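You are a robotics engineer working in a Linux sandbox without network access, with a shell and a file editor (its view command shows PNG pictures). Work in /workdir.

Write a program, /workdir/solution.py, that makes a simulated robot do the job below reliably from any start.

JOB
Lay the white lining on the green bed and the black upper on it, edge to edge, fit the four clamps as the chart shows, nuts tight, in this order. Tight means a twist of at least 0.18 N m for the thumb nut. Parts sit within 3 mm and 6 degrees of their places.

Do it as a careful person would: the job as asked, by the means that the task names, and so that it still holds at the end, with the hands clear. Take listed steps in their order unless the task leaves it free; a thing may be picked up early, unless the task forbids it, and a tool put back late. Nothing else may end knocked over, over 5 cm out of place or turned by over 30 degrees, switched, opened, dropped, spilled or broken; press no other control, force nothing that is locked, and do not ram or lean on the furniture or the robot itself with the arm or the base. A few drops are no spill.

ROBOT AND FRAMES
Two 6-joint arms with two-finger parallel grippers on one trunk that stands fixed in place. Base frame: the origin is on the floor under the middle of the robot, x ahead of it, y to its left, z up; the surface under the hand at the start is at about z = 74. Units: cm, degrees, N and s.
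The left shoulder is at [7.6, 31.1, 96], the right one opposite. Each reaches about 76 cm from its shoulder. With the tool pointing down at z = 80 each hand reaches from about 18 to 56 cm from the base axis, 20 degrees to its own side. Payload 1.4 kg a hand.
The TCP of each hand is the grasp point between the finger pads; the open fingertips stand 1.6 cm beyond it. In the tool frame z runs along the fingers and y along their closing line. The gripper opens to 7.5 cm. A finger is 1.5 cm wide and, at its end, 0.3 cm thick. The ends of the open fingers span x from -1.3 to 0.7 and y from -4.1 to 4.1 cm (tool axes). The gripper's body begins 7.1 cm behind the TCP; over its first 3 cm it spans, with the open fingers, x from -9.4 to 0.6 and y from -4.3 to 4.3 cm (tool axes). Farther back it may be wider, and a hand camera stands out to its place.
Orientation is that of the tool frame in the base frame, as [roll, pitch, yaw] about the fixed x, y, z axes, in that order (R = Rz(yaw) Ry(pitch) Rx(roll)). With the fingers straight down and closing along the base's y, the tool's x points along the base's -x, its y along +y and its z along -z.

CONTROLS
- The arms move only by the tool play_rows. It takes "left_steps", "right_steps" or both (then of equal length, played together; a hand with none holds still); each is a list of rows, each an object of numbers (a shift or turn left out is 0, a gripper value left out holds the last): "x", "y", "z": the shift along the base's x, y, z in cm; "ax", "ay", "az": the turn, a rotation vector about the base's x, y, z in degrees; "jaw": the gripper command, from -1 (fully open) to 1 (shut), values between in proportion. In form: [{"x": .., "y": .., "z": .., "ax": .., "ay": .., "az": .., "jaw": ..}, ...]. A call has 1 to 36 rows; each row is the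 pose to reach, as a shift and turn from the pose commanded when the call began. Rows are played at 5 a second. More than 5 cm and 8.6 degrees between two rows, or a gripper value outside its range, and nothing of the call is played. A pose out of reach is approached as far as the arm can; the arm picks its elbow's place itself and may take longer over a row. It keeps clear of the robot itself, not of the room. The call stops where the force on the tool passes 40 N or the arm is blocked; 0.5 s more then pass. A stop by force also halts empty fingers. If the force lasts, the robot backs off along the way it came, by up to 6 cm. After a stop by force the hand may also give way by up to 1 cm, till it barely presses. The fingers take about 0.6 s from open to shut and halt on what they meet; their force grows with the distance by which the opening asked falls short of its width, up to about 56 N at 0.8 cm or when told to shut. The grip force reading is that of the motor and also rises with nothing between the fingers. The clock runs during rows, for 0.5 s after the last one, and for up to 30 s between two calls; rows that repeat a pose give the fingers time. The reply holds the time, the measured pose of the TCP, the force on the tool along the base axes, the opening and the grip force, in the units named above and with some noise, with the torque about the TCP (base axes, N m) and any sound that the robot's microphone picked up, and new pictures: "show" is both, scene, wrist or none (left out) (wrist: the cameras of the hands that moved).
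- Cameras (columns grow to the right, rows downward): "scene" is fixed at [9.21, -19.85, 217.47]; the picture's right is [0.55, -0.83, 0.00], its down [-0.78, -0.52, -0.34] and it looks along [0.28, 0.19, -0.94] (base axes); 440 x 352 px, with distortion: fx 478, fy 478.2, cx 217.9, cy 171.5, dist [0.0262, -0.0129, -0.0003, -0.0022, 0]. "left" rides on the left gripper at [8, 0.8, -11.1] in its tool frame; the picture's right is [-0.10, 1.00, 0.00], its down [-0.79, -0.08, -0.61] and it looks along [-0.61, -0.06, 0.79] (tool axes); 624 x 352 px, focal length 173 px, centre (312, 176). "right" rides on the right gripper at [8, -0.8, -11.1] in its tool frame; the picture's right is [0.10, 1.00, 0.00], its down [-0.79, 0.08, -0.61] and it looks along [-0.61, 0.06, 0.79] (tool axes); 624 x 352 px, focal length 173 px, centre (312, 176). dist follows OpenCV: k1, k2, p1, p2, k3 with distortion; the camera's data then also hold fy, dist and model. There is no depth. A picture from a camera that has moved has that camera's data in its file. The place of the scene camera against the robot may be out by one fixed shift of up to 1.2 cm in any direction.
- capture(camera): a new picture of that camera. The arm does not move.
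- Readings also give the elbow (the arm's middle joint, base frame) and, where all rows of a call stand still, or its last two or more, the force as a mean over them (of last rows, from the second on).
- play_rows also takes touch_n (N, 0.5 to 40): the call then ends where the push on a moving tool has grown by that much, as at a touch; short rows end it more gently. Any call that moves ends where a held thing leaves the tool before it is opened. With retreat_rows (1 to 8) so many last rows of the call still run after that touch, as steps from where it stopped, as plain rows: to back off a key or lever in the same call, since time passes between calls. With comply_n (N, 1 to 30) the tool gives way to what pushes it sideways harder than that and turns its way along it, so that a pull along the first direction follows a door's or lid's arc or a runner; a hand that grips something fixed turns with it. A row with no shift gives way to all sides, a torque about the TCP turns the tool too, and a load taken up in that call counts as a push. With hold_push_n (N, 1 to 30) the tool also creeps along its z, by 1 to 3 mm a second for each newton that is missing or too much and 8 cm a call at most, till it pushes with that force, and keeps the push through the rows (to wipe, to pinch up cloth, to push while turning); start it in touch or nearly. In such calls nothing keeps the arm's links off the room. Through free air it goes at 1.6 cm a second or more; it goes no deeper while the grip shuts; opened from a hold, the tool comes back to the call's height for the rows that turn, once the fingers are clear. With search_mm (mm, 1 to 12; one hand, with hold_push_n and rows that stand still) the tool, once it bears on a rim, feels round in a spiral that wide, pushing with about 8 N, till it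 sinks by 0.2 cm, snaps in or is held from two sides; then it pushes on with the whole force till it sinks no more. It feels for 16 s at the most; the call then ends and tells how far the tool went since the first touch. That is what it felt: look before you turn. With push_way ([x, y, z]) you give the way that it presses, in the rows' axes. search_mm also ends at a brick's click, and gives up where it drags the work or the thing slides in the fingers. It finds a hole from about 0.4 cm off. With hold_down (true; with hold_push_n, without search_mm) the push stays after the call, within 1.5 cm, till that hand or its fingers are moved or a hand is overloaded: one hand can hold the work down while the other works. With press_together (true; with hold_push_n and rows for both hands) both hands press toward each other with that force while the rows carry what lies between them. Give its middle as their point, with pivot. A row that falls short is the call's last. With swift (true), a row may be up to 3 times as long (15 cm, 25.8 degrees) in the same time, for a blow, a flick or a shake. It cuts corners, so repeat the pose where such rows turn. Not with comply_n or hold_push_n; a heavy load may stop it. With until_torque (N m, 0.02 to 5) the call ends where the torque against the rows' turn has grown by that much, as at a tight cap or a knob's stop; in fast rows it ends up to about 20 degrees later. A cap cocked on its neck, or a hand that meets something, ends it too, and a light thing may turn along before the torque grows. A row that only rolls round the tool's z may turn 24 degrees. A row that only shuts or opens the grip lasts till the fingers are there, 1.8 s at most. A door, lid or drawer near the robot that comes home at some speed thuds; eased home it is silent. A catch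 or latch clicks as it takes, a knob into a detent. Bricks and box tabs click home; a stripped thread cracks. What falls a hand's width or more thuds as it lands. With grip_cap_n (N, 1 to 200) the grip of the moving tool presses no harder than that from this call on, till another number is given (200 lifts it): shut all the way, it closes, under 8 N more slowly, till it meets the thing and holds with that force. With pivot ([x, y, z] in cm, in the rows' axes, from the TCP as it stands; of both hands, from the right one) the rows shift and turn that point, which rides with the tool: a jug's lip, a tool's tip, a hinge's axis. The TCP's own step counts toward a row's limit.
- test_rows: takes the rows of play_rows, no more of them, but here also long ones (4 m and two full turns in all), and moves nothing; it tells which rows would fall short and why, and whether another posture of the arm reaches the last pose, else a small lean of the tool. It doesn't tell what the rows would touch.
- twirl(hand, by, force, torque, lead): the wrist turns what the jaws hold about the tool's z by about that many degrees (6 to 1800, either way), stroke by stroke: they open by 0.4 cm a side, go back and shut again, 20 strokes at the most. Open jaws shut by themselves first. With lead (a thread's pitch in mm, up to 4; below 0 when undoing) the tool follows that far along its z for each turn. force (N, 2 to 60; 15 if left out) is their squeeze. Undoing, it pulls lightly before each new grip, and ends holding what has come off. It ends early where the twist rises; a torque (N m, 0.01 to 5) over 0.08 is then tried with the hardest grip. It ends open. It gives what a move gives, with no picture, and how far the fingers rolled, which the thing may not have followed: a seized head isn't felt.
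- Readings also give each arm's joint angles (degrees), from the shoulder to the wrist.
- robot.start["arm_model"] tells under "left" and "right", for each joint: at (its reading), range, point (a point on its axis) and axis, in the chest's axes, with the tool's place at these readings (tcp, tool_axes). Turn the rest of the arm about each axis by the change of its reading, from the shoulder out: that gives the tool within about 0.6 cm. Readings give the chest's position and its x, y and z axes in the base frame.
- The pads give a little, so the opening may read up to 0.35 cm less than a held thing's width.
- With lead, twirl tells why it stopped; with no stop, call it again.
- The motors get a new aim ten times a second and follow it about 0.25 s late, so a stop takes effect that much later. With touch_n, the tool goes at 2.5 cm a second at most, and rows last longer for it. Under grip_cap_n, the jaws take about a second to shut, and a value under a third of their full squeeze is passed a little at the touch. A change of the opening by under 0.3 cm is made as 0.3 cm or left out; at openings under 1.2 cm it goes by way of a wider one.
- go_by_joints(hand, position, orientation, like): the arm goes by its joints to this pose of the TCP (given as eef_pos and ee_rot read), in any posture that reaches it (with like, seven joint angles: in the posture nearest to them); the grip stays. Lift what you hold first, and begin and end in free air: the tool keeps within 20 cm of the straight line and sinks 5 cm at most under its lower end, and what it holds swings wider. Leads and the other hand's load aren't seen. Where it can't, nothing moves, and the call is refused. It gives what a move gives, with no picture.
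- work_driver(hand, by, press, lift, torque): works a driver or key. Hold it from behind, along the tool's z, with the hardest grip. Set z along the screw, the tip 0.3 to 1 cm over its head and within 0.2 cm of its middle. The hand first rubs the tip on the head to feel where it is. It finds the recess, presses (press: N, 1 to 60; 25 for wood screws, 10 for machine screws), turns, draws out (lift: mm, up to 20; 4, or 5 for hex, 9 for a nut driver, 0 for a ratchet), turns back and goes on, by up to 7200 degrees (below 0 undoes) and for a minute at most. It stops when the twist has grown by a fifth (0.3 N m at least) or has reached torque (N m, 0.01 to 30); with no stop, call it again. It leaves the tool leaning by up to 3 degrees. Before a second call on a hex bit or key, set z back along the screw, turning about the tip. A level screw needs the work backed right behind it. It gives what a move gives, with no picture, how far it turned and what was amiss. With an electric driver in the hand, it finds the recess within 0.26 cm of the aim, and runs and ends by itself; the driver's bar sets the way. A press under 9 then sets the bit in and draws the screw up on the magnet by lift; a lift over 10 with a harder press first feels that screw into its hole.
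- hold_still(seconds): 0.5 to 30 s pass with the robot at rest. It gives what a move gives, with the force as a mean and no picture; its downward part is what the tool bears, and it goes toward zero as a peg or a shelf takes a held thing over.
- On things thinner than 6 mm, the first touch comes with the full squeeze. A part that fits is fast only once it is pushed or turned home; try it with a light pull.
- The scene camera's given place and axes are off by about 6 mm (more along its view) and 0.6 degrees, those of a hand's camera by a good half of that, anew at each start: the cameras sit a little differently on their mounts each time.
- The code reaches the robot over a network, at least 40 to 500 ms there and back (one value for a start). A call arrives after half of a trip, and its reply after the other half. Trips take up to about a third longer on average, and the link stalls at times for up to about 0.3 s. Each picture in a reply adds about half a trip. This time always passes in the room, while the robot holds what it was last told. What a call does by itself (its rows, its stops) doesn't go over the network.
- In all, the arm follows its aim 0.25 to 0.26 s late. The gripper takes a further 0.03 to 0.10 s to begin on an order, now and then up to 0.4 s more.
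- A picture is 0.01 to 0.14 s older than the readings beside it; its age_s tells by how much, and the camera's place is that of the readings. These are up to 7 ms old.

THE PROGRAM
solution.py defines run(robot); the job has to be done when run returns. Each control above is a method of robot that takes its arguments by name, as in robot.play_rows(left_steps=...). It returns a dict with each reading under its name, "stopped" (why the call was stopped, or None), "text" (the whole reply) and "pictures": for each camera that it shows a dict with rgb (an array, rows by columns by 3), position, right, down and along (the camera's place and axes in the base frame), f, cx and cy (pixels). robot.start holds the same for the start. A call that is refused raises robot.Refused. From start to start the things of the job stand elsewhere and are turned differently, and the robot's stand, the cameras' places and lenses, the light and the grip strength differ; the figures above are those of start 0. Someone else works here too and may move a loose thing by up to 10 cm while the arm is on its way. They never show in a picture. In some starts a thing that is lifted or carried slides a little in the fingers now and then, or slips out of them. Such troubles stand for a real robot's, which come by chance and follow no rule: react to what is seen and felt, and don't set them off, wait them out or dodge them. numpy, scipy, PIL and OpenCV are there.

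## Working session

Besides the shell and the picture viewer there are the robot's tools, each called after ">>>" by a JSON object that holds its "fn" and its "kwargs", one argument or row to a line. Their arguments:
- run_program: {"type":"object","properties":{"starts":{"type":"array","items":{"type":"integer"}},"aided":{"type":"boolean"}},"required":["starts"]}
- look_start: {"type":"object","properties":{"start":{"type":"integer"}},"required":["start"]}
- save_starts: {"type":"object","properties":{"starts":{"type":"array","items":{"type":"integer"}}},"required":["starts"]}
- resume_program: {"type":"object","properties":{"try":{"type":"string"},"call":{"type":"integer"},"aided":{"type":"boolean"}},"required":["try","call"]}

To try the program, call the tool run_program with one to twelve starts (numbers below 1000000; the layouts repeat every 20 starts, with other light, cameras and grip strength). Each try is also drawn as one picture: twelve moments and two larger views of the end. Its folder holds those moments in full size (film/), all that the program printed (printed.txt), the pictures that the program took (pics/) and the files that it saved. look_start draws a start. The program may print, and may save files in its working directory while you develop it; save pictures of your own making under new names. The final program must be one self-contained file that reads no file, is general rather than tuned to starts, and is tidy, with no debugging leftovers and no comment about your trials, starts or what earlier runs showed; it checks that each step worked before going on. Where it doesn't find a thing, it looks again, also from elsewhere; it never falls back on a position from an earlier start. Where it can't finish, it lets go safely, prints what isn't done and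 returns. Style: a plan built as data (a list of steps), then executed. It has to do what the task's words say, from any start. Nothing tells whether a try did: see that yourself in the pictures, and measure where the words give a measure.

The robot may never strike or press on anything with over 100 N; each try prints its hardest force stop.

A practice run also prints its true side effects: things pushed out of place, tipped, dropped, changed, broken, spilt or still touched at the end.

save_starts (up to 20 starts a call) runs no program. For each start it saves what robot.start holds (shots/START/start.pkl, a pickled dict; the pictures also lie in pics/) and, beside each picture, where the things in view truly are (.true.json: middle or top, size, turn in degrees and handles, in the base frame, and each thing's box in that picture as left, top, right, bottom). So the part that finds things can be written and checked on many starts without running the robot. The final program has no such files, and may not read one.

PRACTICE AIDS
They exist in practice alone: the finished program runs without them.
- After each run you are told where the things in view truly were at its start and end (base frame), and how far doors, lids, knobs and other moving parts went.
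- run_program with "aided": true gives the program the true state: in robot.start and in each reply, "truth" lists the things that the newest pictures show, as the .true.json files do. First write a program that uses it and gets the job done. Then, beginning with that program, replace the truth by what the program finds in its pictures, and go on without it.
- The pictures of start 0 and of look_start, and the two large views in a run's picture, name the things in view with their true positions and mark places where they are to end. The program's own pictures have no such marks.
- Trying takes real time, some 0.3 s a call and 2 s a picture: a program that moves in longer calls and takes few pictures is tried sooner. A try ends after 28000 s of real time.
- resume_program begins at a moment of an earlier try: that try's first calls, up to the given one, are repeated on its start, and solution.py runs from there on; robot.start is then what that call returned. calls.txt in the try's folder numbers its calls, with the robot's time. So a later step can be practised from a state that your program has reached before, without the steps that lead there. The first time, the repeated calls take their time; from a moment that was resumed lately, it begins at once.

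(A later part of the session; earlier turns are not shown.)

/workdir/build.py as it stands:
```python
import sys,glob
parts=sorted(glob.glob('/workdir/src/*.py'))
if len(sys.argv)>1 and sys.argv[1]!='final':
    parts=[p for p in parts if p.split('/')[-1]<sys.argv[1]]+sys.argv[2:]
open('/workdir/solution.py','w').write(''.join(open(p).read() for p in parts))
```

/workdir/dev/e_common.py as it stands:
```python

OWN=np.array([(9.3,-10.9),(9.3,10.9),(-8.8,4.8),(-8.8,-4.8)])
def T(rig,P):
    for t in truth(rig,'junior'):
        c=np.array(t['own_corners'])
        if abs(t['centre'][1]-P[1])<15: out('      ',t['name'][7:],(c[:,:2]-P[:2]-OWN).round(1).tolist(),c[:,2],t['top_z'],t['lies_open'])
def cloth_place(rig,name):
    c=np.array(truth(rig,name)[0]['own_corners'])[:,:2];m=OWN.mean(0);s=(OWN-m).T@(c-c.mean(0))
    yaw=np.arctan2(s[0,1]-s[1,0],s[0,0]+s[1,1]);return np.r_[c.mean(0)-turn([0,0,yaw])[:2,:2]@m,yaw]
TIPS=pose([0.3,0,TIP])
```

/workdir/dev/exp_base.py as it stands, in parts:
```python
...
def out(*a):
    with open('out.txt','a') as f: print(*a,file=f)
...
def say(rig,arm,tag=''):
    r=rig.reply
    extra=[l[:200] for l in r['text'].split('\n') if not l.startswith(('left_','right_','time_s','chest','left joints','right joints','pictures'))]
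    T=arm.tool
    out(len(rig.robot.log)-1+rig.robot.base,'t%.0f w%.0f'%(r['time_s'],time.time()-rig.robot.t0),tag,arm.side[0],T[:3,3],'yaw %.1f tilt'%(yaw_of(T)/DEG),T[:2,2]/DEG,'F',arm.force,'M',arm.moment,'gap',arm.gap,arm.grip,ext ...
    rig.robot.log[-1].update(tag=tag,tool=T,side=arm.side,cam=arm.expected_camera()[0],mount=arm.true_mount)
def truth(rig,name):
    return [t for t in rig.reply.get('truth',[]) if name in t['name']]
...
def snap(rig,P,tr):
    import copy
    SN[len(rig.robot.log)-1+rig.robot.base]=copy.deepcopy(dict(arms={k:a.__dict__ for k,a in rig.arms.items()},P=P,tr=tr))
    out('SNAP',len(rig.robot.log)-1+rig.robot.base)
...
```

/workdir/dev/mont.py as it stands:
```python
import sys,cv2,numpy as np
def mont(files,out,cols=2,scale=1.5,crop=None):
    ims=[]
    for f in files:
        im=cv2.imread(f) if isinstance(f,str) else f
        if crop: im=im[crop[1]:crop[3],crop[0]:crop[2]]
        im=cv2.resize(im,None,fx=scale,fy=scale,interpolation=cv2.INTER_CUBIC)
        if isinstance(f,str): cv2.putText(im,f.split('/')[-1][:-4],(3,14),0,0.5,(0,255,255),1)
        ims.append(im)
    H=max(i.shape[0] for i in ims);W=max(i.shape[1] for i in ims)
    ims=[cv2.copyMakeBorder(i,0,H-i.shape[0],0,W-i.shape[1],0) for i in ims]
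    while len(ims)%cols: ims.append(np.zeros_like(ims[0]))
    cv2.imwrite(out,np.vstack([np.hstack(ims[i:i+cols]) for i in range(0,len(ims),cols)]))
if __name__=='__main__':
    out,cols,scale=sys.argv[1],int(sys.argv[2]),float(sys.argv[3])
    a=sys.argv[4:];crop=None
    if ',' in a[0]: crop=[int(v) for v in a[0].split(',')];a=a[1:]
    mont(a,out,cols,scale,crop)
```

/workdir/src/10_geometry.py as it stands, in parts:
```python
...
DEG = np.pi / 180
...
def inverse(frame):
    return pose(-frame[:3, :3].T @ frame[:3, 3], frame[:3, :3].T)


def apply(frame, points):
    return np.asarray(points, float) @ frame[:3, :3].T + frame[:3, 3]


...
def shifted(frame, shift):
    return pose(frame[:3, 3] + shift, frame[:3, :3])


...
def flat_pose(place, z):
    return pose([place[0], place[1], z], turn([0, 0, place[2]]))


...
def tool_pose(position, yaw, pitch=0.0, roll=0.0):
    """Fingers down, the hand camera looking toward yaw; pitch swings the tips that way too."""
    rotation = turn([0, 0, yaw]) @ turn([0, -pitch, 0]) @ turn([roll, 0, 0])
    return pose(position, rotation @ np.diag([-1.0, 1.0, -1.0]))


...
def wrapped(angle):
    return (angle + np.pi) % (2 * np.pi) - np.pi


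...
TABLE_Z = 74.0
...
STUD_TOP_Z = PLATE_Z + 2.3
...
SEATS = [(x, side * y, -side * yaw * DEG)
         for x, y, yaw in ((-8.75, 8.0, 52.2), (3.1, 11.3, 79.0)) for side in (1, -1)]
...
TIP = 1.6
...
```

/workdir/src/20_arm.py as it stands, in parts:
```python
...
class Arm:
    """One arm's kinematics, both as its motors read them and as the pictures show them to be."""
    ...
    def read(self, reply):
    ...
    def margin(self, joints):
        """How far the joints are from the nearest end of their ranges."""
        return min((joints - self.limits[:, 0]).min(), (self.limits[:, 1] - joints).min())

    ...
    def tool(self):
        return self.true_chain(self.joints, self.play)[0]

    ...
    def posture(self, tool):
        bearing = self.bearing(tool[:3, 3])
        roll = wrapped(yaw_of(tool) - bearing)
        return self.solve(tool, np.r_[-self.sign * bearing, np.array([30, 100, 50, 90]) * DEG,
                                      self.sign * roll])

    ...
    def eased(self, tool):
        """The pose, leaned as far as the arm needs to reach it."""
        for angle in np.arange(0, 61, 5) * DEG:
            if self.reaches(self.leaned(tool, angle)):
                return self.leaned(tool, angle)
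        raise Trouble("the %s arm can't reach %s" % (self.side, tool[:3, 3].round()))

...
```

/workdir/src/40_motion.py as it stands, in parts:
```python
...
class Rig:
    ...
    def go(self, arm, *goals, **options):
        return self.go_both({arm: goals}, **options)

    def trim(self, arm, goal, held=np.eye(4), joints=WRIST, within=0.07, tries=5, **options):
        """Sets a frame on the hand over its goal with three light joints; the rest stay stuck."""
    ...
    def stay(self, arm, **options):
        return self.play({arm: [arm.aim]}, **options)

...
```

View /workdir/v/m.png

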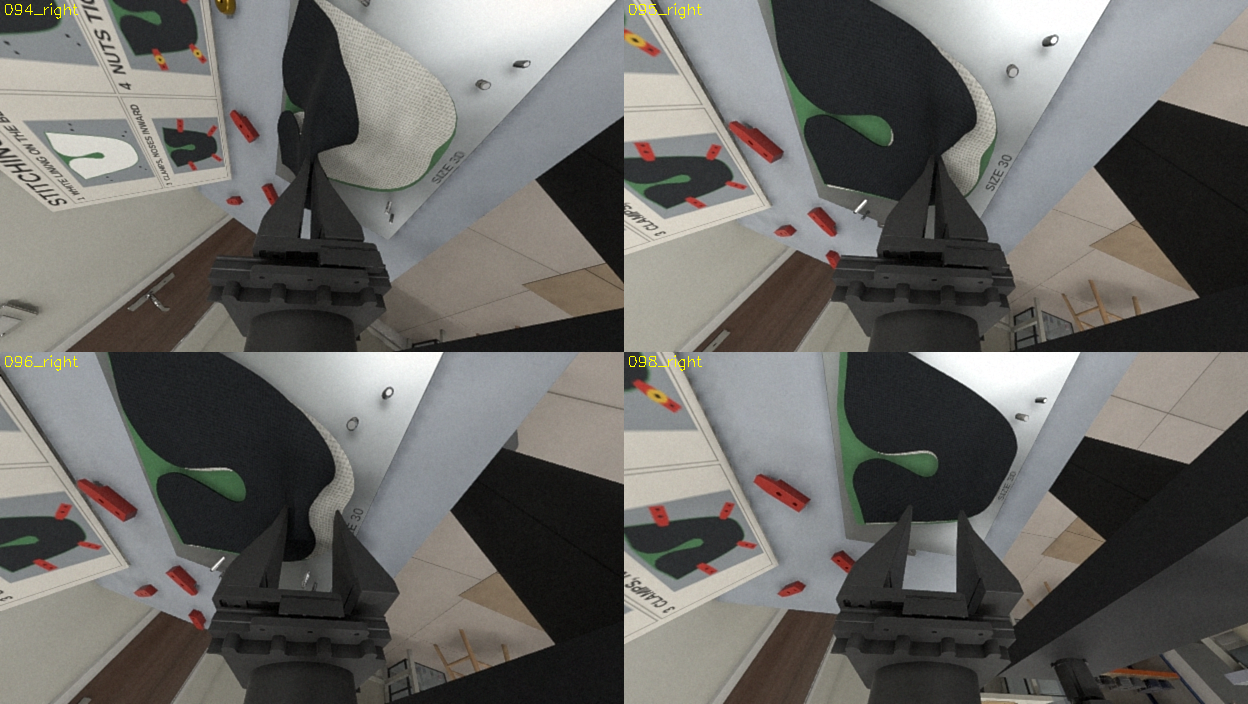

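```bash
cd /workdir; cat runs/016_start0/out.txt | cut -c1-220; echo B > dev/variant.txt
```

```text
68 t153 w9 open r [36.77 -0.65 78.53] yaw 96.2 tilt [16.66  1.69] F [ 0.11 -0.08  0.2 ] M [0.   0.01 0.05] gap 1.46 0.1 
       lining [[-0.4, -0.5], [-0.6, -0.0], [-0.3, -0.8], [-0.2, -0.2]] [75.2 75.2 75.2 75.2] 75.3 1.0
       upper [[-0.1, -0.6], [-0.1, -0.4], [1.7, -1.6], [1.2, 0.5]] [75.5 75.5 75.5 75.9] 77.9 1.0
70 t157 w22 look r [38.66 -0.56 88.49] yaw 96.3 tilt [16.56  1.82] F [ 0.1  0.2 -2.7] M [ 0.04 -0.11 -0.08] gap 1.46 0.1 
       lining [[-0.4, -0.5], [-0.6, -0.1], [-0.3, -0.8], [-0.1, -0.2]] [75.2 75.2 75.2 75.2] 75.6 1.0
       upper [[-0.2, -0.5], [-0.1, -0.4], [0.1, -0.7], [-0.1, -0.3]] [75.5 75.5 75.6 75.7] 76.3 1.0
SNAP 70
```

>>> {"fn": "resume_program", "kwargs": {
  "try": "015_start0",
  "call": 67,
  "aided": true
}}

```text
start 0: the program ran to its end; ended at 160 s after 5 calls; force stops 0; side effects: none; picture: runs/017_start0/film.png
truly, at the start (base frame, cm): junior lining middle [40.2, 31.0, 74.1], its own corners [[48.5, 20.1, 74.1], [48.5, 41.9, 74.1], [30.4, 35.8, 74.1], [30.4, 26.2, 74.1]], 100% lying open; junior upper middle [40.2, -32.0, 74.2], its own corners [[48.5, -42.9, 74.2], [48.5, -21.1, 74.2], [30.4, -27.2, 74.2], [30.4, -36.8, 74.2]], 100% lying open; finger clamp middle [55.5, 37.9, 74.8], turned -83.0 degrees; finger clamp middle [68.3, 33.4, 74.8], turned -142.0 degrees; finger clamp middle [62.4, 7.2, 74.8], turned 144.0 degrees; finger clamp middle [54.7, 21.6, 74.8], turned -54.0 degrees; thumb nut middle [55.5, -23.7, 74.7], turned -59.0 degrees; thumb nut middle [59.7, -44.7, 74.7], turned -146.0 degrees; thumb nut middle [64.9, -9.4, 74.7], turned -104.0 degrees; thumb nut middle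 [52.1, -35.3, 74.7], turned 144.0 degrees
truly, at the end (base frame, cm): junior lining middle [43.4, -0.9, 75.2], its own corners [[51.7, -11.9, 75.2], [51.4, 10.3, 75.2], [33.6, 3.5, 75.2], [33.8, -5.5, 75.2]], 100% lying open; junior upper middle [44.1, -1.0, 75.5], its own corners [[52.3, -12.0, 75.5], [52.3, 10.1, 75.5], [34.6, 3.5, 75.6], [34.3, -5.5, 75.9]], 100% lying open; finger clamp middle [55.5, 37.9, 74.8], turned -83.0 degrees; finger clamp middle [68.3, 33.4, 74.8], turned -142.0 degrees; finger clamp middle [62.4, 7.2, 74.8], turned 144.0 degrees; finger clamp middle [54.7, 21.6, 74.8], turned -54.0 degrees; thumb nut middle [55.5, -23.7, 74.7], turned -59.0 degrees; thumb nut middle [59.7, -44.7, 74.7], turned -146.0 degrees; thumb nut middle [64.9, -9.4, 74.7], turned -104.0 degrees; thumb nut middle [52.1, -35.3, 74.7], turned 144.0 degrees; chart middle [78.1, 4.1, 87.3], turned -90.0 degrees
```

```bash
cd /workdir; cat runs/017_start0/out.txt | cut -c1-220; python3 dev/mont.py v/m.png 2 1 $(ls runs/016_start0/pics/*right.png | tail -2) $(ls runs/017_start0/pics/*right.png | tail -2)
```

```text
68 t153 w7 open r [36.79 -0.68 78.5 ] yaw 96.1 tilt [16.56  1.75] F [-0.85 -1.12  0.47] M [-0.02 -0.08  0.04] gap 1.15 0.1 
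       lining [[-0.4, -0.5], [-0.6, -0.0], [-0.3, -0.8], [-0.2, -0.2]] [75.2 75.2 75.2 75.2] 75.3 1.0
       upper [[-0.2, -0.5], [-0.2, -0.5], [1.8, -1.7], [1.1, 0.5]] [75.5 75.5 75.4 75.9] 77.9 1.0
69 t154 w11 open r [36.8  -0.67 78.51] yaw 96.1 tilt [16.56  1.75] F [-1.2  -1.47  0.16] M [ 0.   -0.09 -0.02] gap 1.97 0.1 
       lining [[-0.4, -0.5], [-0.6, -0.0], [-0.3, -0.8], [-0.2, -0.2]] [75.2 75.2 75.2 75.2] 75.4 1.0
       upper [[-0.0, -0.6], [-0.0, -0.4], [1.4, -1.5], [1.3, 0.4]] [75.5 75.5 75.6 76. ] 77.9 1.0
70 t156 w17 open r [36.8  -0.67 78.51] yaw 96.1 tilt [16.56  1.75] F [-1.09 -1.42 -0.07] M [ 0.   -0.08 -0.01] gap 2.98 0.2 
       lining [[-0.4, -0.5], [-0.6, -0.0], [-0.3, -0.8], [-0.2, -0.2]] [75.2 75.2 75.2 75.2] 75.4 1.0
       upper [[0.2, -0.7], [0.3, -0.3], [1.6, -1.4], [1.3, 0.4]] [75.5 75.5 75.7 76.3] 78.0 1.0
71 t157 w21 open r [36.8  -0.67 78.51] yaw 96.1 tilt [16.56  1.75] F [-1.06 -1.25  0.15] M [ 0.04 -0.11  0.01] gap 4.46 0.1 
       lining [[-0.3, -0.5], [-0.6, -0.1], [-0.3, -0.8], [-0.1, -0.2]] [75.2 75.2 75.2 75.2] 75.6 1.0
       upper [[0.3, -0.6], [0.3, -0.3], [0.7, -0.8], [0.4, -0.2]] [75.5 75.5 75.6 75.9] 76.2 1.0
72 t160 w25 look r [38.66 -0.64 88.52] yaw 96.1 tilt [16.56  1.86] F [-0.6  0.3 -2.2] M [ 0.02 -0.12 -0.09] gap 4.46 0.1 
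       lining [[-0.3, -0.5], [-0.6, -0.1], [-0.3, -0.8], [-0.1, -0.2]] [75.2 75.2 75.2 75.2] 75.6 1.0
       upper [[0.3, -0.6], [0.3, -0.3], [0.7, -0.8], [0.4, -0.2]] [75.5 75.5 75.6 75.9] 76.2 1.0
SNAP 72
```

View /workdir/v/m.png

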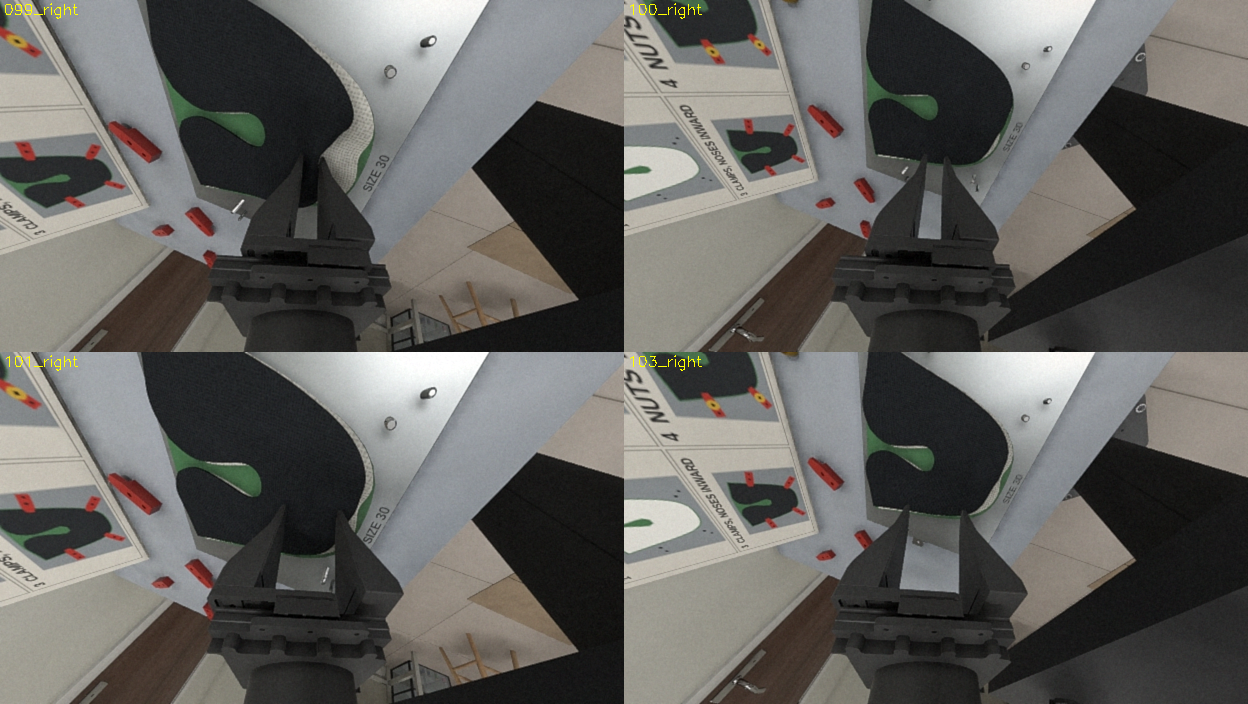

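```bash
cd /workdir
cat > dev/layouts.py <<'EOF'
import json,glob,numpy as np
for S in range(20):
    d={}
    for f in glob.glob(f'shots/{S}/pics/*.true.json'):
        j=json.load(open(f)); j=j if isinstance(j,list) else j.get('things',j)
        for t in j: d[(t['name'],tuple(np.round(t['centre'][:2])))]=t
    c=[t for t in d.values() if 'lining' in t['name']][0]['centre'];P=(c[0]+2.5,c[1]-31.48)
    s='%2d P(%.0f,%.0f) '%(S,*P)
    for t in d.values():
        x,y=t['centre'][:2]
        r=[np.hypot(x-6,y-k*30) for k in(1,-1)];k=int(np.argmin(r));b=np.degrees(np.arctan2(y-(30,-30)[k],x-6))
        if 'clamp' in t['name']:
            yaw=t.get('turn',t.get('yaw_deg',t.get('yaw')));
            s+=' C(%.0f,%.0f)%s%.0f/%+.0f'%(x,y,'LR'[k],r[k],(yaw+180-b+180)%360-180)
    for t in d.values():
        x,y=t['centre'][:2]
        r=[np.hypot(x-6,y-k*30) for k in(1,-1)];k=int(np.argmin(r))
        if 'nut' in t['name']: s+=' N(%.0f,%.0f)%s%.0f'%(x,y,'LR'[k],r[k])
    print(s)
EOF
python3 -c "
import json;print(json.load(open('shots/0/pics/'+sorted(__import__('os').listdir('shots/0/pics'))[-1]))[2])" ; python3 dev/layouts.py
```

```text
 0 P(43,-0)  C(56,38)L50/+88 C(68,33)L62/+35 C(62,7)L61/-14 C(55,22)L49/+136 N(56,-24)R50 N(60,-45)R56 N(65,-9)R62 N(52,-35)R46
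 1 P(33,-0)  C(63,26)L58/+163 C(52,20)L48/-105 C(52,8)L51/-168 C(45,30)L39/+123 N(42,-22)R37 N(51,-6)R51 N(44,-38)R39 N(55,-39)R50
 2 P(43,-10)  C(60,-1)R61/+47 C(54,19)L49/-5 C(75,24)L69/-107 C(58,12)L55/-150 N(69,-46)R65 N(56,-30)R50 N(54,-52)R53 N(60,-22)R54
 3 P(43,-0)  C(58,8)L56/-96 C(53,32)L47/-82 C(76,34)L71/+116 C(63,35)L57/+83 N(39,-47)R37 N(58,-18)R53 N(60,-32)R54 N(54,-37)R49
 4 P(33,-10)  C(51,14)L48/+144 C(46,7)L47/-174 C(49,-0)R53/-59 C(52,26)L47/+178 N(53,-43)R49 N(43,-50)R42 N(45,-32)R39 N(45,-44)R41
 5 P(33,-0)  C(47,28)L41/+24 C(60,34)L54/+137 C(50,12)L48/+5 C(52,35)L46/+34 N(47,-6)R47 N(50,-42)R46 N(49,-30)R43 N(50,-24)R45
 6 P(38,-0)  C(54,27)L48/-23 C(56,4)L57/-80 C(48,30)L42/+83 C(58,13)L55/-68 N(62,-36)R56 N(54,-11)R52 N(58,-28)R53 N(54,-28)R48
 7 P(38,-5)  C(50,18)L45/-171 C(55,12)L52/-9 C(54,28)L48/-20 C(56,-10)R54/+56 N(71,-33)R65 N(56,-38)R50 N(47,-46)R45 N(57,-21)R52
 8 P(33,-10)  C(49,12)L47/+138 C(42,10)L41/+126 C(47,24)L41/+116 C(52,1)L55/-48 N(56,-41)R51 N(46,-54)R46 N(52,-28)R46 N(49,-44)R45
 9 P(38,-0)  C(74,35)L68/+159 C(52,24)L47/-105 C(62,31)L56/+166 C(55,-0)R57/-103 N(46,-20)R42 N(55,-12)R52 N(64,-33)R58 N(56,-19)R51
10 P(33,5)  C(46,27)L41/+119 C(43,37)L38/-133 C(49,16)L46/+97 C(52,42)L48/+5 N(49,2)L52 N(52,-27)R46 N(57,-22)R52 N(49,-45)R46
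11 P(33,-10)  C(46,25)L41/+41 C(42,17)L38/+119 C(50,-4)R51/+126 C(49,-25)R44/-159 N(48,-44)R45 N(52,-12)R49 N(49,-49)R47 N(47,-37)R41
12 P(33,-5)  C(58,23)L53/-73 C(48,22)L43/+139 C(51,-2)R53/+166 C(51,14)L48/-53 N(58,-35)R52 N(63,-38)R58 N(49,-15)R45 N(49,-27)R43
13 P(38,-0)  C(62,17)L57/+80 C(52,17)L48/-165 C(50,40)L45/+2 C(68,36)L63/+54 N(54,-30)R49 N(54,-4)R55 N(55,-11)R53 N(46,-21)R41
14 P(33,-0)  C(54,24)L48/-168 C(63,25)L58/-51 C(48,-5)R48/+146 C(44,26)L38/-56 N(43,-45)R40 N(64,-32)R58 N(49,-34)R43 N(42,-22)R37
15 P(38,-0)  C(48,32)L43/+30 C(52,19)L47/-26 C(62,25)L56/-167 C(54,10)L52/-171 N(53,-16)R49 N(43,-46)R40 N(47,-23)R42 N(54,-24)R48
16 P(33,-0)  C(48,29)L42/-48 C(50,10)L48/+67 C(49,18)L44/+83 C(49,2)L51/+144 N(48,-11)R46 N(40,-44)R37 N(53,-28)R47 N(47,-22)R42
17 P(38,-0)  C(50,41)L45/+116 C(60,29)L54/+64 C(49,32)L43/+149 C(52,16)L48/+154 N(64,-30)R58 N(47,-30)R41 N(52,-7)R52 N(50,-21)R45
18 P(33,-0)  C(52,14)L49/+142 C(50,34)L44/+93 C(61,24)L55/+123 C(46,24)L41/+7 N(48,-5)R49 N(56,-38)R50 N(44,-36)R39 N(49,-15)R46
19 P(33,5)  C(44,27)L38/+44 C(67,32)L61/-97 C(53,32)L47/-109 C(50,17)L46/+68 N(53,-37)R48 N(50,-4)R51 N(43,-23)R38 N(49,-19)R45Traceback (most recent call last):
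  File "<string>", line 2, in <module>
    import json;print(json.load(open('shots/0/pics/'+sorted(__import__('os').listdir('shots/0/pics'))[-1]))[2])
                      ~~~~~~~~~~~~~~~~~~~~~~~~~~~~~~~~~~~~~~~~~~~~~~~~~~~~~~~~~~~~~~~~~~~~~~~~~~~~~~~~~~~~~^^^
KeyError: 2
```

```bash
cd /workdir; cat dev/e1.py | head -80; python3 - <<'EOF'
import json,glob
j=json.load(open(sorted(glob.glob('/workdir/shots/0/pics/*scene*.true.json'))[0]))
print(type(j), j if not isinstance(j,dict) else {k:(v if not isinstance(v,list) else v[2:4]+v[6:7]) for k,v in j.items()})
EOF
```

```text
def cloth_exp(robot,rig,a,name,tr):
    c=np.array(tr[name]['centre']);g=np.array([c[0]-5,c[1],0.])
    def at(dx,dy,z): return tool_pose(g+[dx,dy,TABLE_Z+TIP+z],0)
    def T(): print('     ',[(t['centre'],t['own_corners'],t['top_z'],t['lies_open']) for t in truth(rig,name)])
    rig.go(a,at(0,0,1.5),gap=3,hold=1);say(rig,a,'above')
    rig.go(a,at(0,0,-1.5),stride=0.3,touch_n=4);say(rig,a,'touch')
    rig.play({a:[a.aim]},hold=2);say(rig,a,'still')
    rig.play({a:[a.aim]},hold=5,hold_push_n=5);say(rig,a,'push')
    rig.play({a:[a.aim]},hold=5,hold_push_n=5,gap=0,show='wrist');say(rig,a,'pinch');T()
    a.aim=a.read_pose;a.read(rig.reply)
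    rig.go(a,at(0,0,3),hold=2,show='both');say(rig,a,'lift3');T()
    rig.go(a,at(0,0,12),hold=3,show='both');say(rig,a,'lift12');T()
    rig.go(a,at(0,0,0.5),hold=1,stride=1.5,show='wrist');say(rig,a,'down');T()
    rig.go(a,at(0,0,0.5),hold=2,gap=3);say(rig,a,'open')
    rig.go(a,at(3,0,12),hold=1,show='both');say(rig,a,'look');T()
    rig.go(a,at(1,0,1.5),gap=5,hold=1)
    rig.go(a,at(1,0,-0.8),stride=0.5,hold=1);say(rig,a,'press')
    rig.go(a,at(1,2,-0.8),stride=0.5,hold=1);say(rig,a,'drag')
    rig.go(a,at(1,2,2),at(3,0,12),hold=1,show='wrist');say(rig,a,'look');T()
def part_exp(robot,rig,L,R,P,tr):
    allt=robot.start['truth']
    a=L
    cl=min([t for t in allt if 'clamp' in t['name']],key=lambda t:t['centre'][0])
    rig.go(a,tool_pose([40,30,86],0),hold=1,show='wrist');cl=min(truth(rig,'clamp'),key=lambda t:t['centre'][0]);print(cl)
    yaw=wrapped(cl['yaw']*DEG+np.pi);rev=abs(yaw)>110*DEG
    ty=wrapped(yaw+np.pi*rev);print('rev',rev,ty/DEG)
    F=flat_pose([*cl['centre'][:2],yaw],TABLE_Z);G=tool_pose(apply(F,[-0.8,0,TIP+0.35]),ty)
    rig.go(a,shifted(G,[0,0,4]),hold=1,gap=4.5,show='wrist');say(rig,a,'over');print(truth(rig,'clamp'))
    rig.go(a,G,stride=1,hold=1);say(rig,a,'down')
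    rig.go(a,G,hold=1,show='wrist');say(rig,a,'down')
    rig.play({a:[a.aim]},gap=0,hold=1,show='wrist');say(rig,a,'shut')
    near=lambda n:min(truth(rig,n),key=lambda t:np.linalg.norm(t['centre']-a.tool[:3,3]))
    t=near('clamp');print(t);H=inverse(a.tool)@flat_pose([*t['centre'][:2],t['yaw']*DEG+np.pi],TABLE_Z);print(H)
    seat=flat_pose(P,0)@flat_pose(SEATS[3 if rev else 2],0)
    goal=lambda z:shifted(seat,[0,0,z])@inverse(H)
    rig.go(a,shifted(a.tool,[0,0,6]),goal(STUD_TOP_Z+3),goal(STUD_TOP_Z+0.6),hold=1,show='wrist');say(rig,a,'hover');see_pallet(rig,a,P);print(near('clamp'),seat[:2,3])
    for k in range(3):
        rig.go(a,goal(STUD_TOP_Z+0.4),hold=1);say(rig,a,'fine');print('   err',difference(goal(STUD_TOP_Z+0.4),a.tool)*[1,1,1,57,57,57])
    rig.go(a,goal(STUD_TOP_Z-0.6),stride=0.2,hold=1,show='wrist');say(rig,a,'lower');print(near('clamp'))
    r=rig.play({a:[a.aim]},hold=10,hold_push_n=10,search_mm=4,show='wrist');say(rig,a,'search');print(near('clamp'))
    a.aim=a.read_pose;a.read(rig.reply)
    rig.play({a:[a.aim]},gap=3.5,hold=1,show='wrist');say(rig,a,'open');print(near('clamp'))
    rig.go(a,shifted(a.tool,[0,0,5]),hold=1,show='wrist');say(rig,a,'up');print(near('clamp'))
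    rig.go(a,tool_pose([30,36,90],0))
    a=R
    rig.go(a,tool_pose([36,-25,86],0),hold=1,show='wrist');t=min(truth(rig,'nut'),key=lambda t:t['centre'][0]);print(t)
    G=tool_pose([*t['centre'][:2],TABLE_Z+TIP+0.35],0)
    rig.go(a,shifted(G,[0,0,4]),hold=1,gap=4.5,show='wrist');say(rig,a,'over')
    rig.go(a,G,stride=1,hold=1);say(rig,a,'down')
    rig.go(a,G,hold=1);say(rig,a,'down')
    rig.play({a:[a.aim]},gap=0,hold=1,show='wrist');say(rig,a,'shut')
    t=near('nut');print(t);H=inverse(a.tool)@flat_pose([*t['centre'][:2],0],TABLE_Z);print(H)
    seat=flat_pose(P,0)@flat_pose([*SEATS[3][:2],60*DEG],0)
    rig.go(a,shifted(a.tool,[0,0,6]),goal(STUD_TOP_Z+3),goal(STUD_TOP_Z+0.6),hold=1,show='wrist');say(rig,a,'hover');see_pallet(rig,a,P);print(near('nut'),seat[:2,3])
    for k in range(3):
        rig.go(a,goal(STUD_TOP_Z+0.4),hold=1);say(rig,a,'fine');print('   err',difference(goal(STUD_TOP_Z+0.4),a.tool)*[1,1,1,57,57,57])
    rig.go(a,goal(STUD_TOP_Z-0.6),stride=0.2,hold=1,show='wrist');say(rig,a,'lower');print(near('nut'))
    r=rig.play({a:[a.aim]},hold=10,hold_push_n=6,search_mm=3,show='wrist');say(rig,a,'search');print(near('nut'))
    for k in range(2):
        rig.call('twirl',hand=a.side,by=1080,force=15,torque=0.25,lead=1.0);say(rig,a,'twirl')
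        a.aim=a.read_pose;a.read(rig.reply)
        rig.play({a:[a.aim]},show='wrist');print(near('nut'))
    rig.go(a,shifted(a.tool,[0,0,5]),hold=1,show='wrist');say(rig,a,'up');print(near('nut'))
def experiment(robot,rig,L,R,P,tr):
    if abs(robot.start['left_eef_pos'][0]-31.18)<0.5:
        part_exp(robot,rig,L,R,P,tr)
    else:
        cloth_exp(robot,rig,L,'junior lining',tr);cloth_exp(robot,rig,R,'junior upper',tr)
<class 'dict'> {'time_s': 0.0, 'things': [{'name': 'finger clamp', 'centre': [55.5, 37.9, 74.8], 'size': [6.2, 2.2, 1.6], 'yaw': -83.0, 'tilt': 0, 'foot_top_z': [74.0, 75.6], 'box': [139, 113, 159, 127]}, {'name': 'finger clamp', 'centre': [68.3, 33.4, 74.8], 'size': [6.2, 2.2, 1.6], 'yaw': -142.0, 'tilt': 0, 'foot_top_z': [74.0, 75.6], 'box': [178, 88, 186, 107]}, {'name': 'thumb nut', 'centre': [55.5, -23.7, 74.7], 'size': [2.6, 2.5, 1.4], 'yaw': -59.0, 'tilt': 0, 'foot_top_z': [74.0, 75.4], 'box': [306, 215, 315, 225]}]}
```

>>> {"fn": "save_starts", "kwargs": {
  "starts": [22,42,23,43]
}}

```text
shots/22: start.pkl, pics/000_scene.true.json, pics/000_right.true.json, pics/000_left.true.json
shots/42: start.pkl, pics/000_scene.true.json, pics/000_right.true.json, pics/000_left.true.json
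shots/23: start.pkl, pics/000_scene.true.json, pics/000_right.true.json, pics/000_left.true.json
shots/43: start.pkl, pics/000_scene.true.json, pics/000_right.true.json, pics/000_left.true.json
```

```bash
cd /workdir; python3 - <<'EOF'
import json,glob,pickle,numpy as np
for S in (2,22,42,3,23,43):
    j=json.load(open(f'shots/{S}/pics/000_scene.true.json'))['things']
    st=pickle.load(open(f'shots/{S}/start.pkl','rb'))
    print(S,[(t['name'][:8],t['centre'][:2],t.get('yaw')) for t in j][:7],st['chest position'],st['left_eef_pos'],st['right_eef_pos'])
exec(open('src/10_geometry.py').read()+open('src/20_arm.py').read())
a=Arm(st,'left')
print(a.limits/DEG,a.points)
for z in (76,77,78,79,80,82):
    for r in np.arange(44,56,0.5):
        j,ok=a.posture(tool_pose([a.points[0,0]+r,a.points[0,1],z],0))
        if not ok or a.margin(j)<0: break
        last=(r,j/DEG)
    print(z,last[0],last[1].round(1))
EOF
```

```text
2 [('junior l', [40.2, 21.0], None), ('junior u', [40.2, -42.0], None), ('finger c', [59.7, -0.6], -104.0), ('finger c', [53.9, 18.8], 162.0), ('finger c', [74.8, 23.6], 68.0), ('finger c', [58.4, 11.9], 11.0), ('thumb nu', [69.1, -46.5], 69.0)] [-0.01, 0.02, 96.01] [29.99, 40.39, 96.54] [32.97, -21.72, 96.61]
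22 [('junior l', [40.2, 21.0], None), ('junior u', [40.2, -42.0], None), ('finger c', [59.7, -0.6], -104.0), ('finger c', [53.9, 18.8], 162.0), ('finger c', [74.8, 23.6], 68.0), ('finger c', [58.4, 11.9], 11.0), ('thumb nu', [69.1, -46.5], 69.0)] [0.0, -0.01, 96.0] [29.97, 40.46, 96.76] [31.4, -23.99, 101.54]
42 [('junior l', [40.2, 21.0], None), ('junior u', [40.2, -42.0], None), ('finger c', [59.7, -0.6], -104.0), ('finger c', [53.9, 18.8], 162.0), ('finger c', [74.8, 23.6], 68.0), ('finger c', [58.4, 11.9], 11.0), ('thumb nu', [69.1, -46.5], 69.0)] [-0.0, 0.01, 96.0] [30.01, 40.4, 100.85] [31.29, -24.17, 101.57]
3 [('junior l', [40.2, 31.0], None), ('junior u', [40.2, -32.0], None), ('finger c', [58.0, 8.2], 61.0), ('finger c', [52.8, 32.3], 101.0), ('finger c', [76.4, 34.3], -61.0), ('finger c', [62.8, 34.7], -92.0), ('thumb nu', [38.6, -46.8], -60.0)] [-0.0, -0.01, 95.99] [27.63, 44.33, 99.05] [32.73, -22.01, 96.66]
23 [('junior l', [40.2, 31.0], None), ('junior u', [40.2, -32.0], None), ('finger c', [58.0, 8.2], 61.0), ('finger c', [52.8, 32.4], 101.0), ('finger c', [76.4, 34.4], -61.0), ('finger c', [62.8, 34.7], -92.0), ('thumb nu', [38.6, -46.8], -60.0)] [0.01, -0.01, 96.01] [27.71, 44.4, 96.4] [30.13, -14.17, 96.66]
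43 [('junior l', [40.2, 31.0], None), ('junior u', [40.2, -32.0], None), ('finger c', [58.0, 8.2], 61.0), ('finger c', [52.8, 32.3], 101.0), ('finger c', [76.4, 34.3], -61.0), ('finger c', [62.8, 34.7], -92.0), ('thumb nu', [38.6, -46.8], -60.0)] [-0.0, -0.01, 96.0] [27.45, 44.29, 96.32] [33.64, -20.59, 96.64]
[[-148.  173.]
 [ -88.  118.]
 [   2.  175.]
 [ -88.   88.]
 [   2.  178.]
 [-118.  118.]] [[  6.    29.99  91.91]
 [  7.76  30.93  96.  ]
 [  9.97  32.12 122.28]
 [ 32.12  44.02 120.29]
 [ 35.57  45.88 112.88]
 [ 32.04  44.07 109.36]]
76 49.0 [ 0.  82.7 19.4 77.8 90.   0. ]
77 48.5 [ 0.  76.8 29.3 73.9 90.   0. ]
78 48.5 [ 0.  76.6 27.4 76.  90.   0. ]
79 48.5 [ 0.  76.8 24.8 78.5 90.   0. ]
80 48.5 [ 0.  77.7 20.6 81.7 90.   0. ]
82 48.0 [ 0.  73.4 24.7 81.9 90.   0. ]
```

```bash
cd /workdir; cat > dev/e8.py <<'EOF'

def near(rig,n,p): return min(truth(rig,n),key=lambda t:np.linalg.norm(np.array(t['centre'][:2])-p[:2]))
def brief(t): return {k:v for k,v in t.items() if k not in('box','size','name')}
def experiment(robot,rig,L,R,P,tr):
    rig.go(R,tool_pose([36,-30,88],0),gap=7.5)
    a=L
    rig.go(a,tool_pose([44,34,88],40*DEG),show='wrist');cl=near(rig,'clamp',np.array([55.5,37.9]));out(brief(cl))
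    yaw=wrapped(cl['yaw']*DEG+np.pi)
    F=flat_pose([*cl['centre'][:2],yaw],TABLE_Z);G=a.eased(tool_pose(apply(F,[-0.8,0,TIP+0.4]),yaw))
    rig.go(a,a.eased(shifted(G,[0,0,3])),hold=1,gap=4.5,show='wrist');say(rig,a,'over');out(brief(near(rig,'clamp',a.tool[:3,3])))
    rig.go(a,G,stride=1,hold=1);say(rig,a,'down')
    rig.stay(a,gap=0,hold=1,show='wrist');say(rig,a,'shut')
    rig.go(a,a.eased(shifted(a.tool,[-2,0,5])),tool_pose([38,20,84],0),show='wrist');say(rig,a,'lifted')
    t=near(rig,'clamp',a.tool[:3,3]);out(brief(t))
    Hc=flat_pose([*t['centre'][:2],t['yaw']*DEG+np.pi],t['centre'][2]-0.8);H=inverse(a.tool)@Hc;out(H)
    seat=flat_pose(P,0)@flat_pose(SEATS[2],0);out('seat',seat[:2,3])
    goal=lambda z:shifted(seat,[0,0,z])@inverse(H)
    rig.go(a,goal(STUD_TOP_Z+3),goal(STUD_TOP_Z+0.7),hold=1,show='wrist');say(rig,a,'hover');out(brief(near(rig,'clamp',a.tool[:3,3])),(a.tool@H)[:3,3]);snap(rig,P,tr)
    ok=rig.trim(a,seat,H,show='wrist');say(rig,a,'trim %s'%ok);out(brief(near(rig,'clamp',a.tool[:3,3])),(a.tool@H)[:3,3]);snap(rig,P,tr)
    rig.stay(a,hold=10,hold_push_n=8,search_mm=4,show='wrist');say(rig,a,'search');out(brief(near(rig,'clamp',a.tool[:3,3])),(a.tool@H)[:3,3]);snap(rig,P,tr)
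EOF
python3 build.py 50 dev/exp_base.py dev/e_common.py dev/e8.py; echo "016_start0 70" > dev/resume.txt; tail -3 runs/016_start0/calls.txt | cut -c1-200
```

```text
68 153.4 s play_rows
69 154.4 s play_rows
70 157.4 s play_rows
```

>>> {"fn": "resume_program", "kwargs": {
  "try": "016_start0",
  "call": 70,
  "aided": true
}}

```text
start 0: the program ran to its end; ended at 199 s after 13 calls; force stops 0; side effects: pallet clamp0 is still touched; picture: runs/019_start0/film.png
truly, at the start (base frame, cm): junior lining middle [40.2, 31.0, 74.1], its own corners [[48.5, 20.1, 74.1], [48.5, 41.9, 74.1], [30.4, 35.8, 74.1], [30.4, 26.2, 74.1]], 100% lying open; junior upper middle [40.2, -32.0, 74.2], its own corners [[48.5, -42.9, 74.2], [48.5, -21.1, 74.2], [30.4, -27.2, 74.2], [30.4, -36.8, 74.2]], 100% lying open; finger clamp middle [55.5, 37.9, 74.8], turned -83.0 degrees; finger clamp middle [68.3, 33.4, 74.8], turned -142.0 degrees; finger clamp middle [62.4, 7.2, 74.8], turned 144.0 degrees; finger clamp middle [54.7, 21.6, 74.8], turned -54.0 degrees; thumb nut middle [55.5, -23.7, 74.7], turned -59.0 degrees; thumb nut middle [59.7, -44.7, 74.7], turned -146.0 degrees; thumb nut middle [64.9, -9.4, 74.7], turned -104.0 degrees; thumb nut middle [52.1, -35.3, 74.7], turned 144.0 degrees
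truly, at the end (base frame, cm): junior lining middle [43.4, -0.9, 75.2], its own corners [[51.6, -11.9, 75.2], [51.4, 10.3, 75.2], [33.6, 3.5, 75.2], [33.8, -5.5, 75.2]], 100% lying open; junior upper middle [43.6, -1.0, 75.5], its own corners [[51.8, -11.9, 75.5], [51.9, 10.0, 75.5], [34.0, 3.6, 75.6], [33.8, -5.6, 75.7]], 100% lying open; finger clamp middle [45.8, 11.0, 75.6], turned 101.0 degrees; finger clamp middle [68.3, 33.4, 74.8], turned -142.0 degrees; finger clamp middle [62.4, 7.2, 74.8], turned 144.0 degrees; finger clamp middle [54.7, 21.6, 74.8], turned -54.0 degrees; thumb nut middle [55.5, -23.7, 74.7], turned -59.0 degrees; thumb nut middle [59.7, -44.7, 74.7], turned -146.0 degrees; thumb nut middle [64.9, -9.4, 74.7], turned -104.0 degrees; thumb nut middle [52.1, -35.3, 74.7], turned 144.0 degrees; left insole middle [39.4, -53.6, 75.2], turned -90.0 degrees; insole rest middle [39.3, -53.7, 74.5], turned -90.0 degrees; side pad middle [54.5, -53.5, 74.4], turned -90.0 degrees; chart middle [78.1, 4.1, 87.3], turned -90.0 degrees; left midsole middle [39.4, -63.4, 74.7], turned -90.0 degrees; ball pad middle [54.5, -59.0, 74.4], turned -90.0 degrees
```

```bash
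cd /workdir; cat runs/018_start0/out.txt | cut -c1-420; python3 dev/mont.py v/m.png 2 1 $(ls runs/018_start0/pics/*left.png | tail -6)
```

```text
cat: runs/018_start0/out.txt: No such file or directory
ls: cannot access 'runs/018_start0/pics/*left.png': No such file or directory
Traceback (most recent call last):
  File "/workdir/dev/mont.py", line 17, in <module>
    if ',' in a[0]: crop=[int(v) for v in a[0].split(',')];a=a[1:]
              ~^^^
IndexError: list index out of range
```

View /workdir/v/m.png

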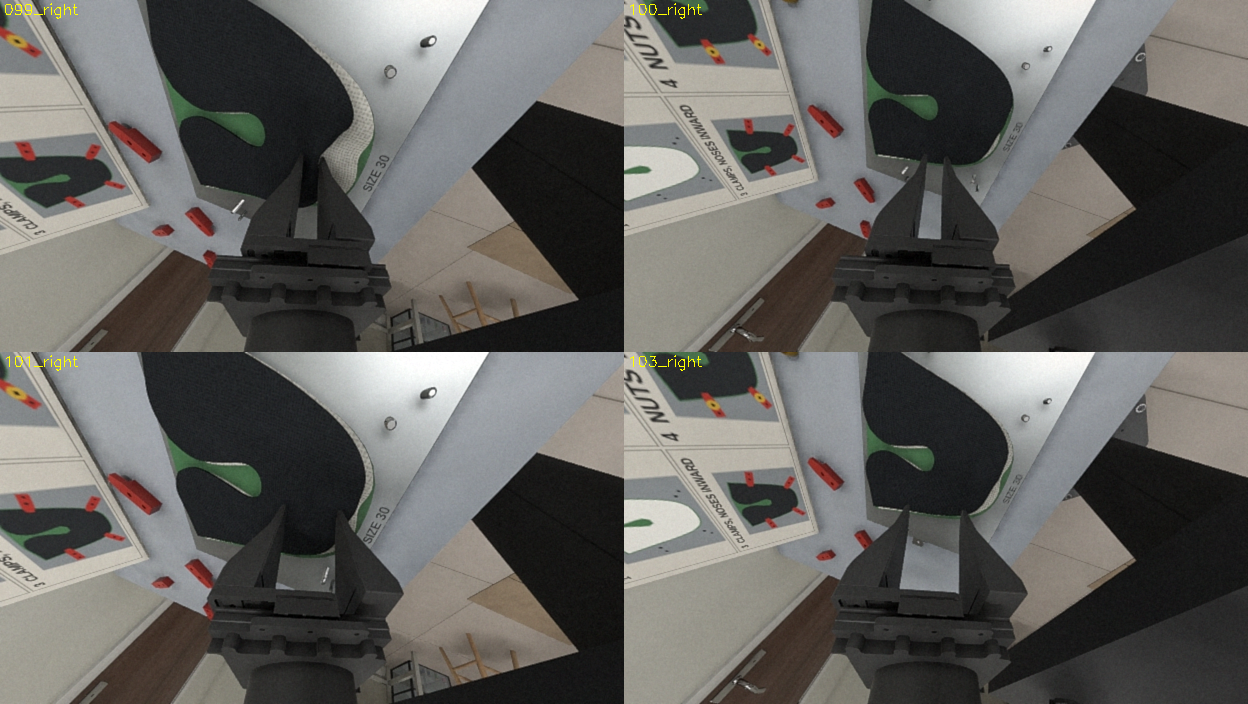

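```bash
cd /workdir; cat > dev/last.sh <<'EOF'
#!/bin/bash
# usage: last.sh [npics] [side]
d=$(ls -d /workdir/runs/* | tail -1); echo $d; cat $d/out.txt | cut -c1-${W:-330}; tail -n 8 $d/printed.txt | cut -c1-300
if [ -n "$1" ]; then python3 /workdir/dev/mont.py /workdir/v/m.png 2 1 $(ls $d/pics/*${2}.png | tail -$1); fi
EOF
chmod +x dev/last.sh; W=420 dev/last.sh 6 left
```

```text
/workdir/runs/019_start0
{'centre': [55.5, 37.9, 74.8], 'yaw': -83.0, 'tilt': 0, 'foot_top_z': [74.0, 75.6]}
73 t166 w8 over l [55.51 37.03 78.69] yaw 96.8 tilt [-0.6   0.09] F [-9.  -1.6  0.5] M [ 0.   -0.05 -0.04] gap 4.46 0.0 
{'centre': [55.5, 37.9, 74.8], 'yaw': -83.0, 'tilt': 0, 'foot_top_z': [74.0, 75.6]}
74 t167 w9 down l [55.57 37.13 75.95] yaw 97.1 tilt [-0.28 -0.65] F [3.  1.3 4. ] M [ 0.18 -0.14  0.04] gap 4.46 0.1 
75 t168 w11 shut l [55.71 37.07 75.92] yaw 97.0 tilt [ 0.02 -0.64] F [-0.29 -0.15  3.08] M [ 0.16 -0.04  0.01] gap 2.11 55.8 
76 t172 w17 lifted l [38.04 20.22 83.91] yaw -0.0 tilt [-0.17  0.12] F [ 8.7 -2.1 -1.6] M [-0.07  0.03  0.03] gap 2.11 55.7 
{'centre': [39.5, 20.2, 83.0], 'yaw': -180.0, 'tilt': 1, 'foot_top_z': [82.1, 83.9]}
[[-1.    0.    0.   -1.47]
 [ 0.    1.    0.   -0.03]
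 [-0.    0.   -1.    1.7 ]
 [ 0.    0.    0.    1.  ]]
seat [45.8  10.82]
77 t176 w23 hover l [45.49 12.44 79.34] yaw -78.6 tilt [-0.32  0.31] F [-0.1  0.7  1.5] M [-0.01  0.07  0.04] gap 2.11 56.1 
{'centre': [45.7, 11.1, 78.4], 'yaw': 102.0, 'tilt': 1, 'foot_top_z': [77.5, 79.2]} [45.74 11.01 77.63]
SNAP 77
82 t180 w34 trim True l [45.58 12.28 78.83] yaw -79.1 tilt [ 0.03 -0.19] F [ 1.9 -0.1 -0.1] M [-0.03  0.03 -0.03] gap 2.11 56.5 
{'centre': [45.8, 11.0, 77.9], 'yaw': 101.0, 'tilt': 1, 'foot_top_z': [77.0, 78.7]} [45.83 10.83 77.14]
SNAP 82
83 t199 w78 search l [45.4  12.14 76.48] yaw -78.7 tilt [2.24 1.38] F [-0.96 -0.19 10.34] M [ 0.06  0.18 -0.07] gap 2.11 55.8 ['the left tool went since the first touch: [0.01, 0.01, 0.0]']
{'centre': [45.8, 11.0, 75.6], 'yaw': 101.0, 'tilt': 2, 'foot_top_z': [74.8, 76.5]} [45.73 10.74 74.76]
SNAP 83
```

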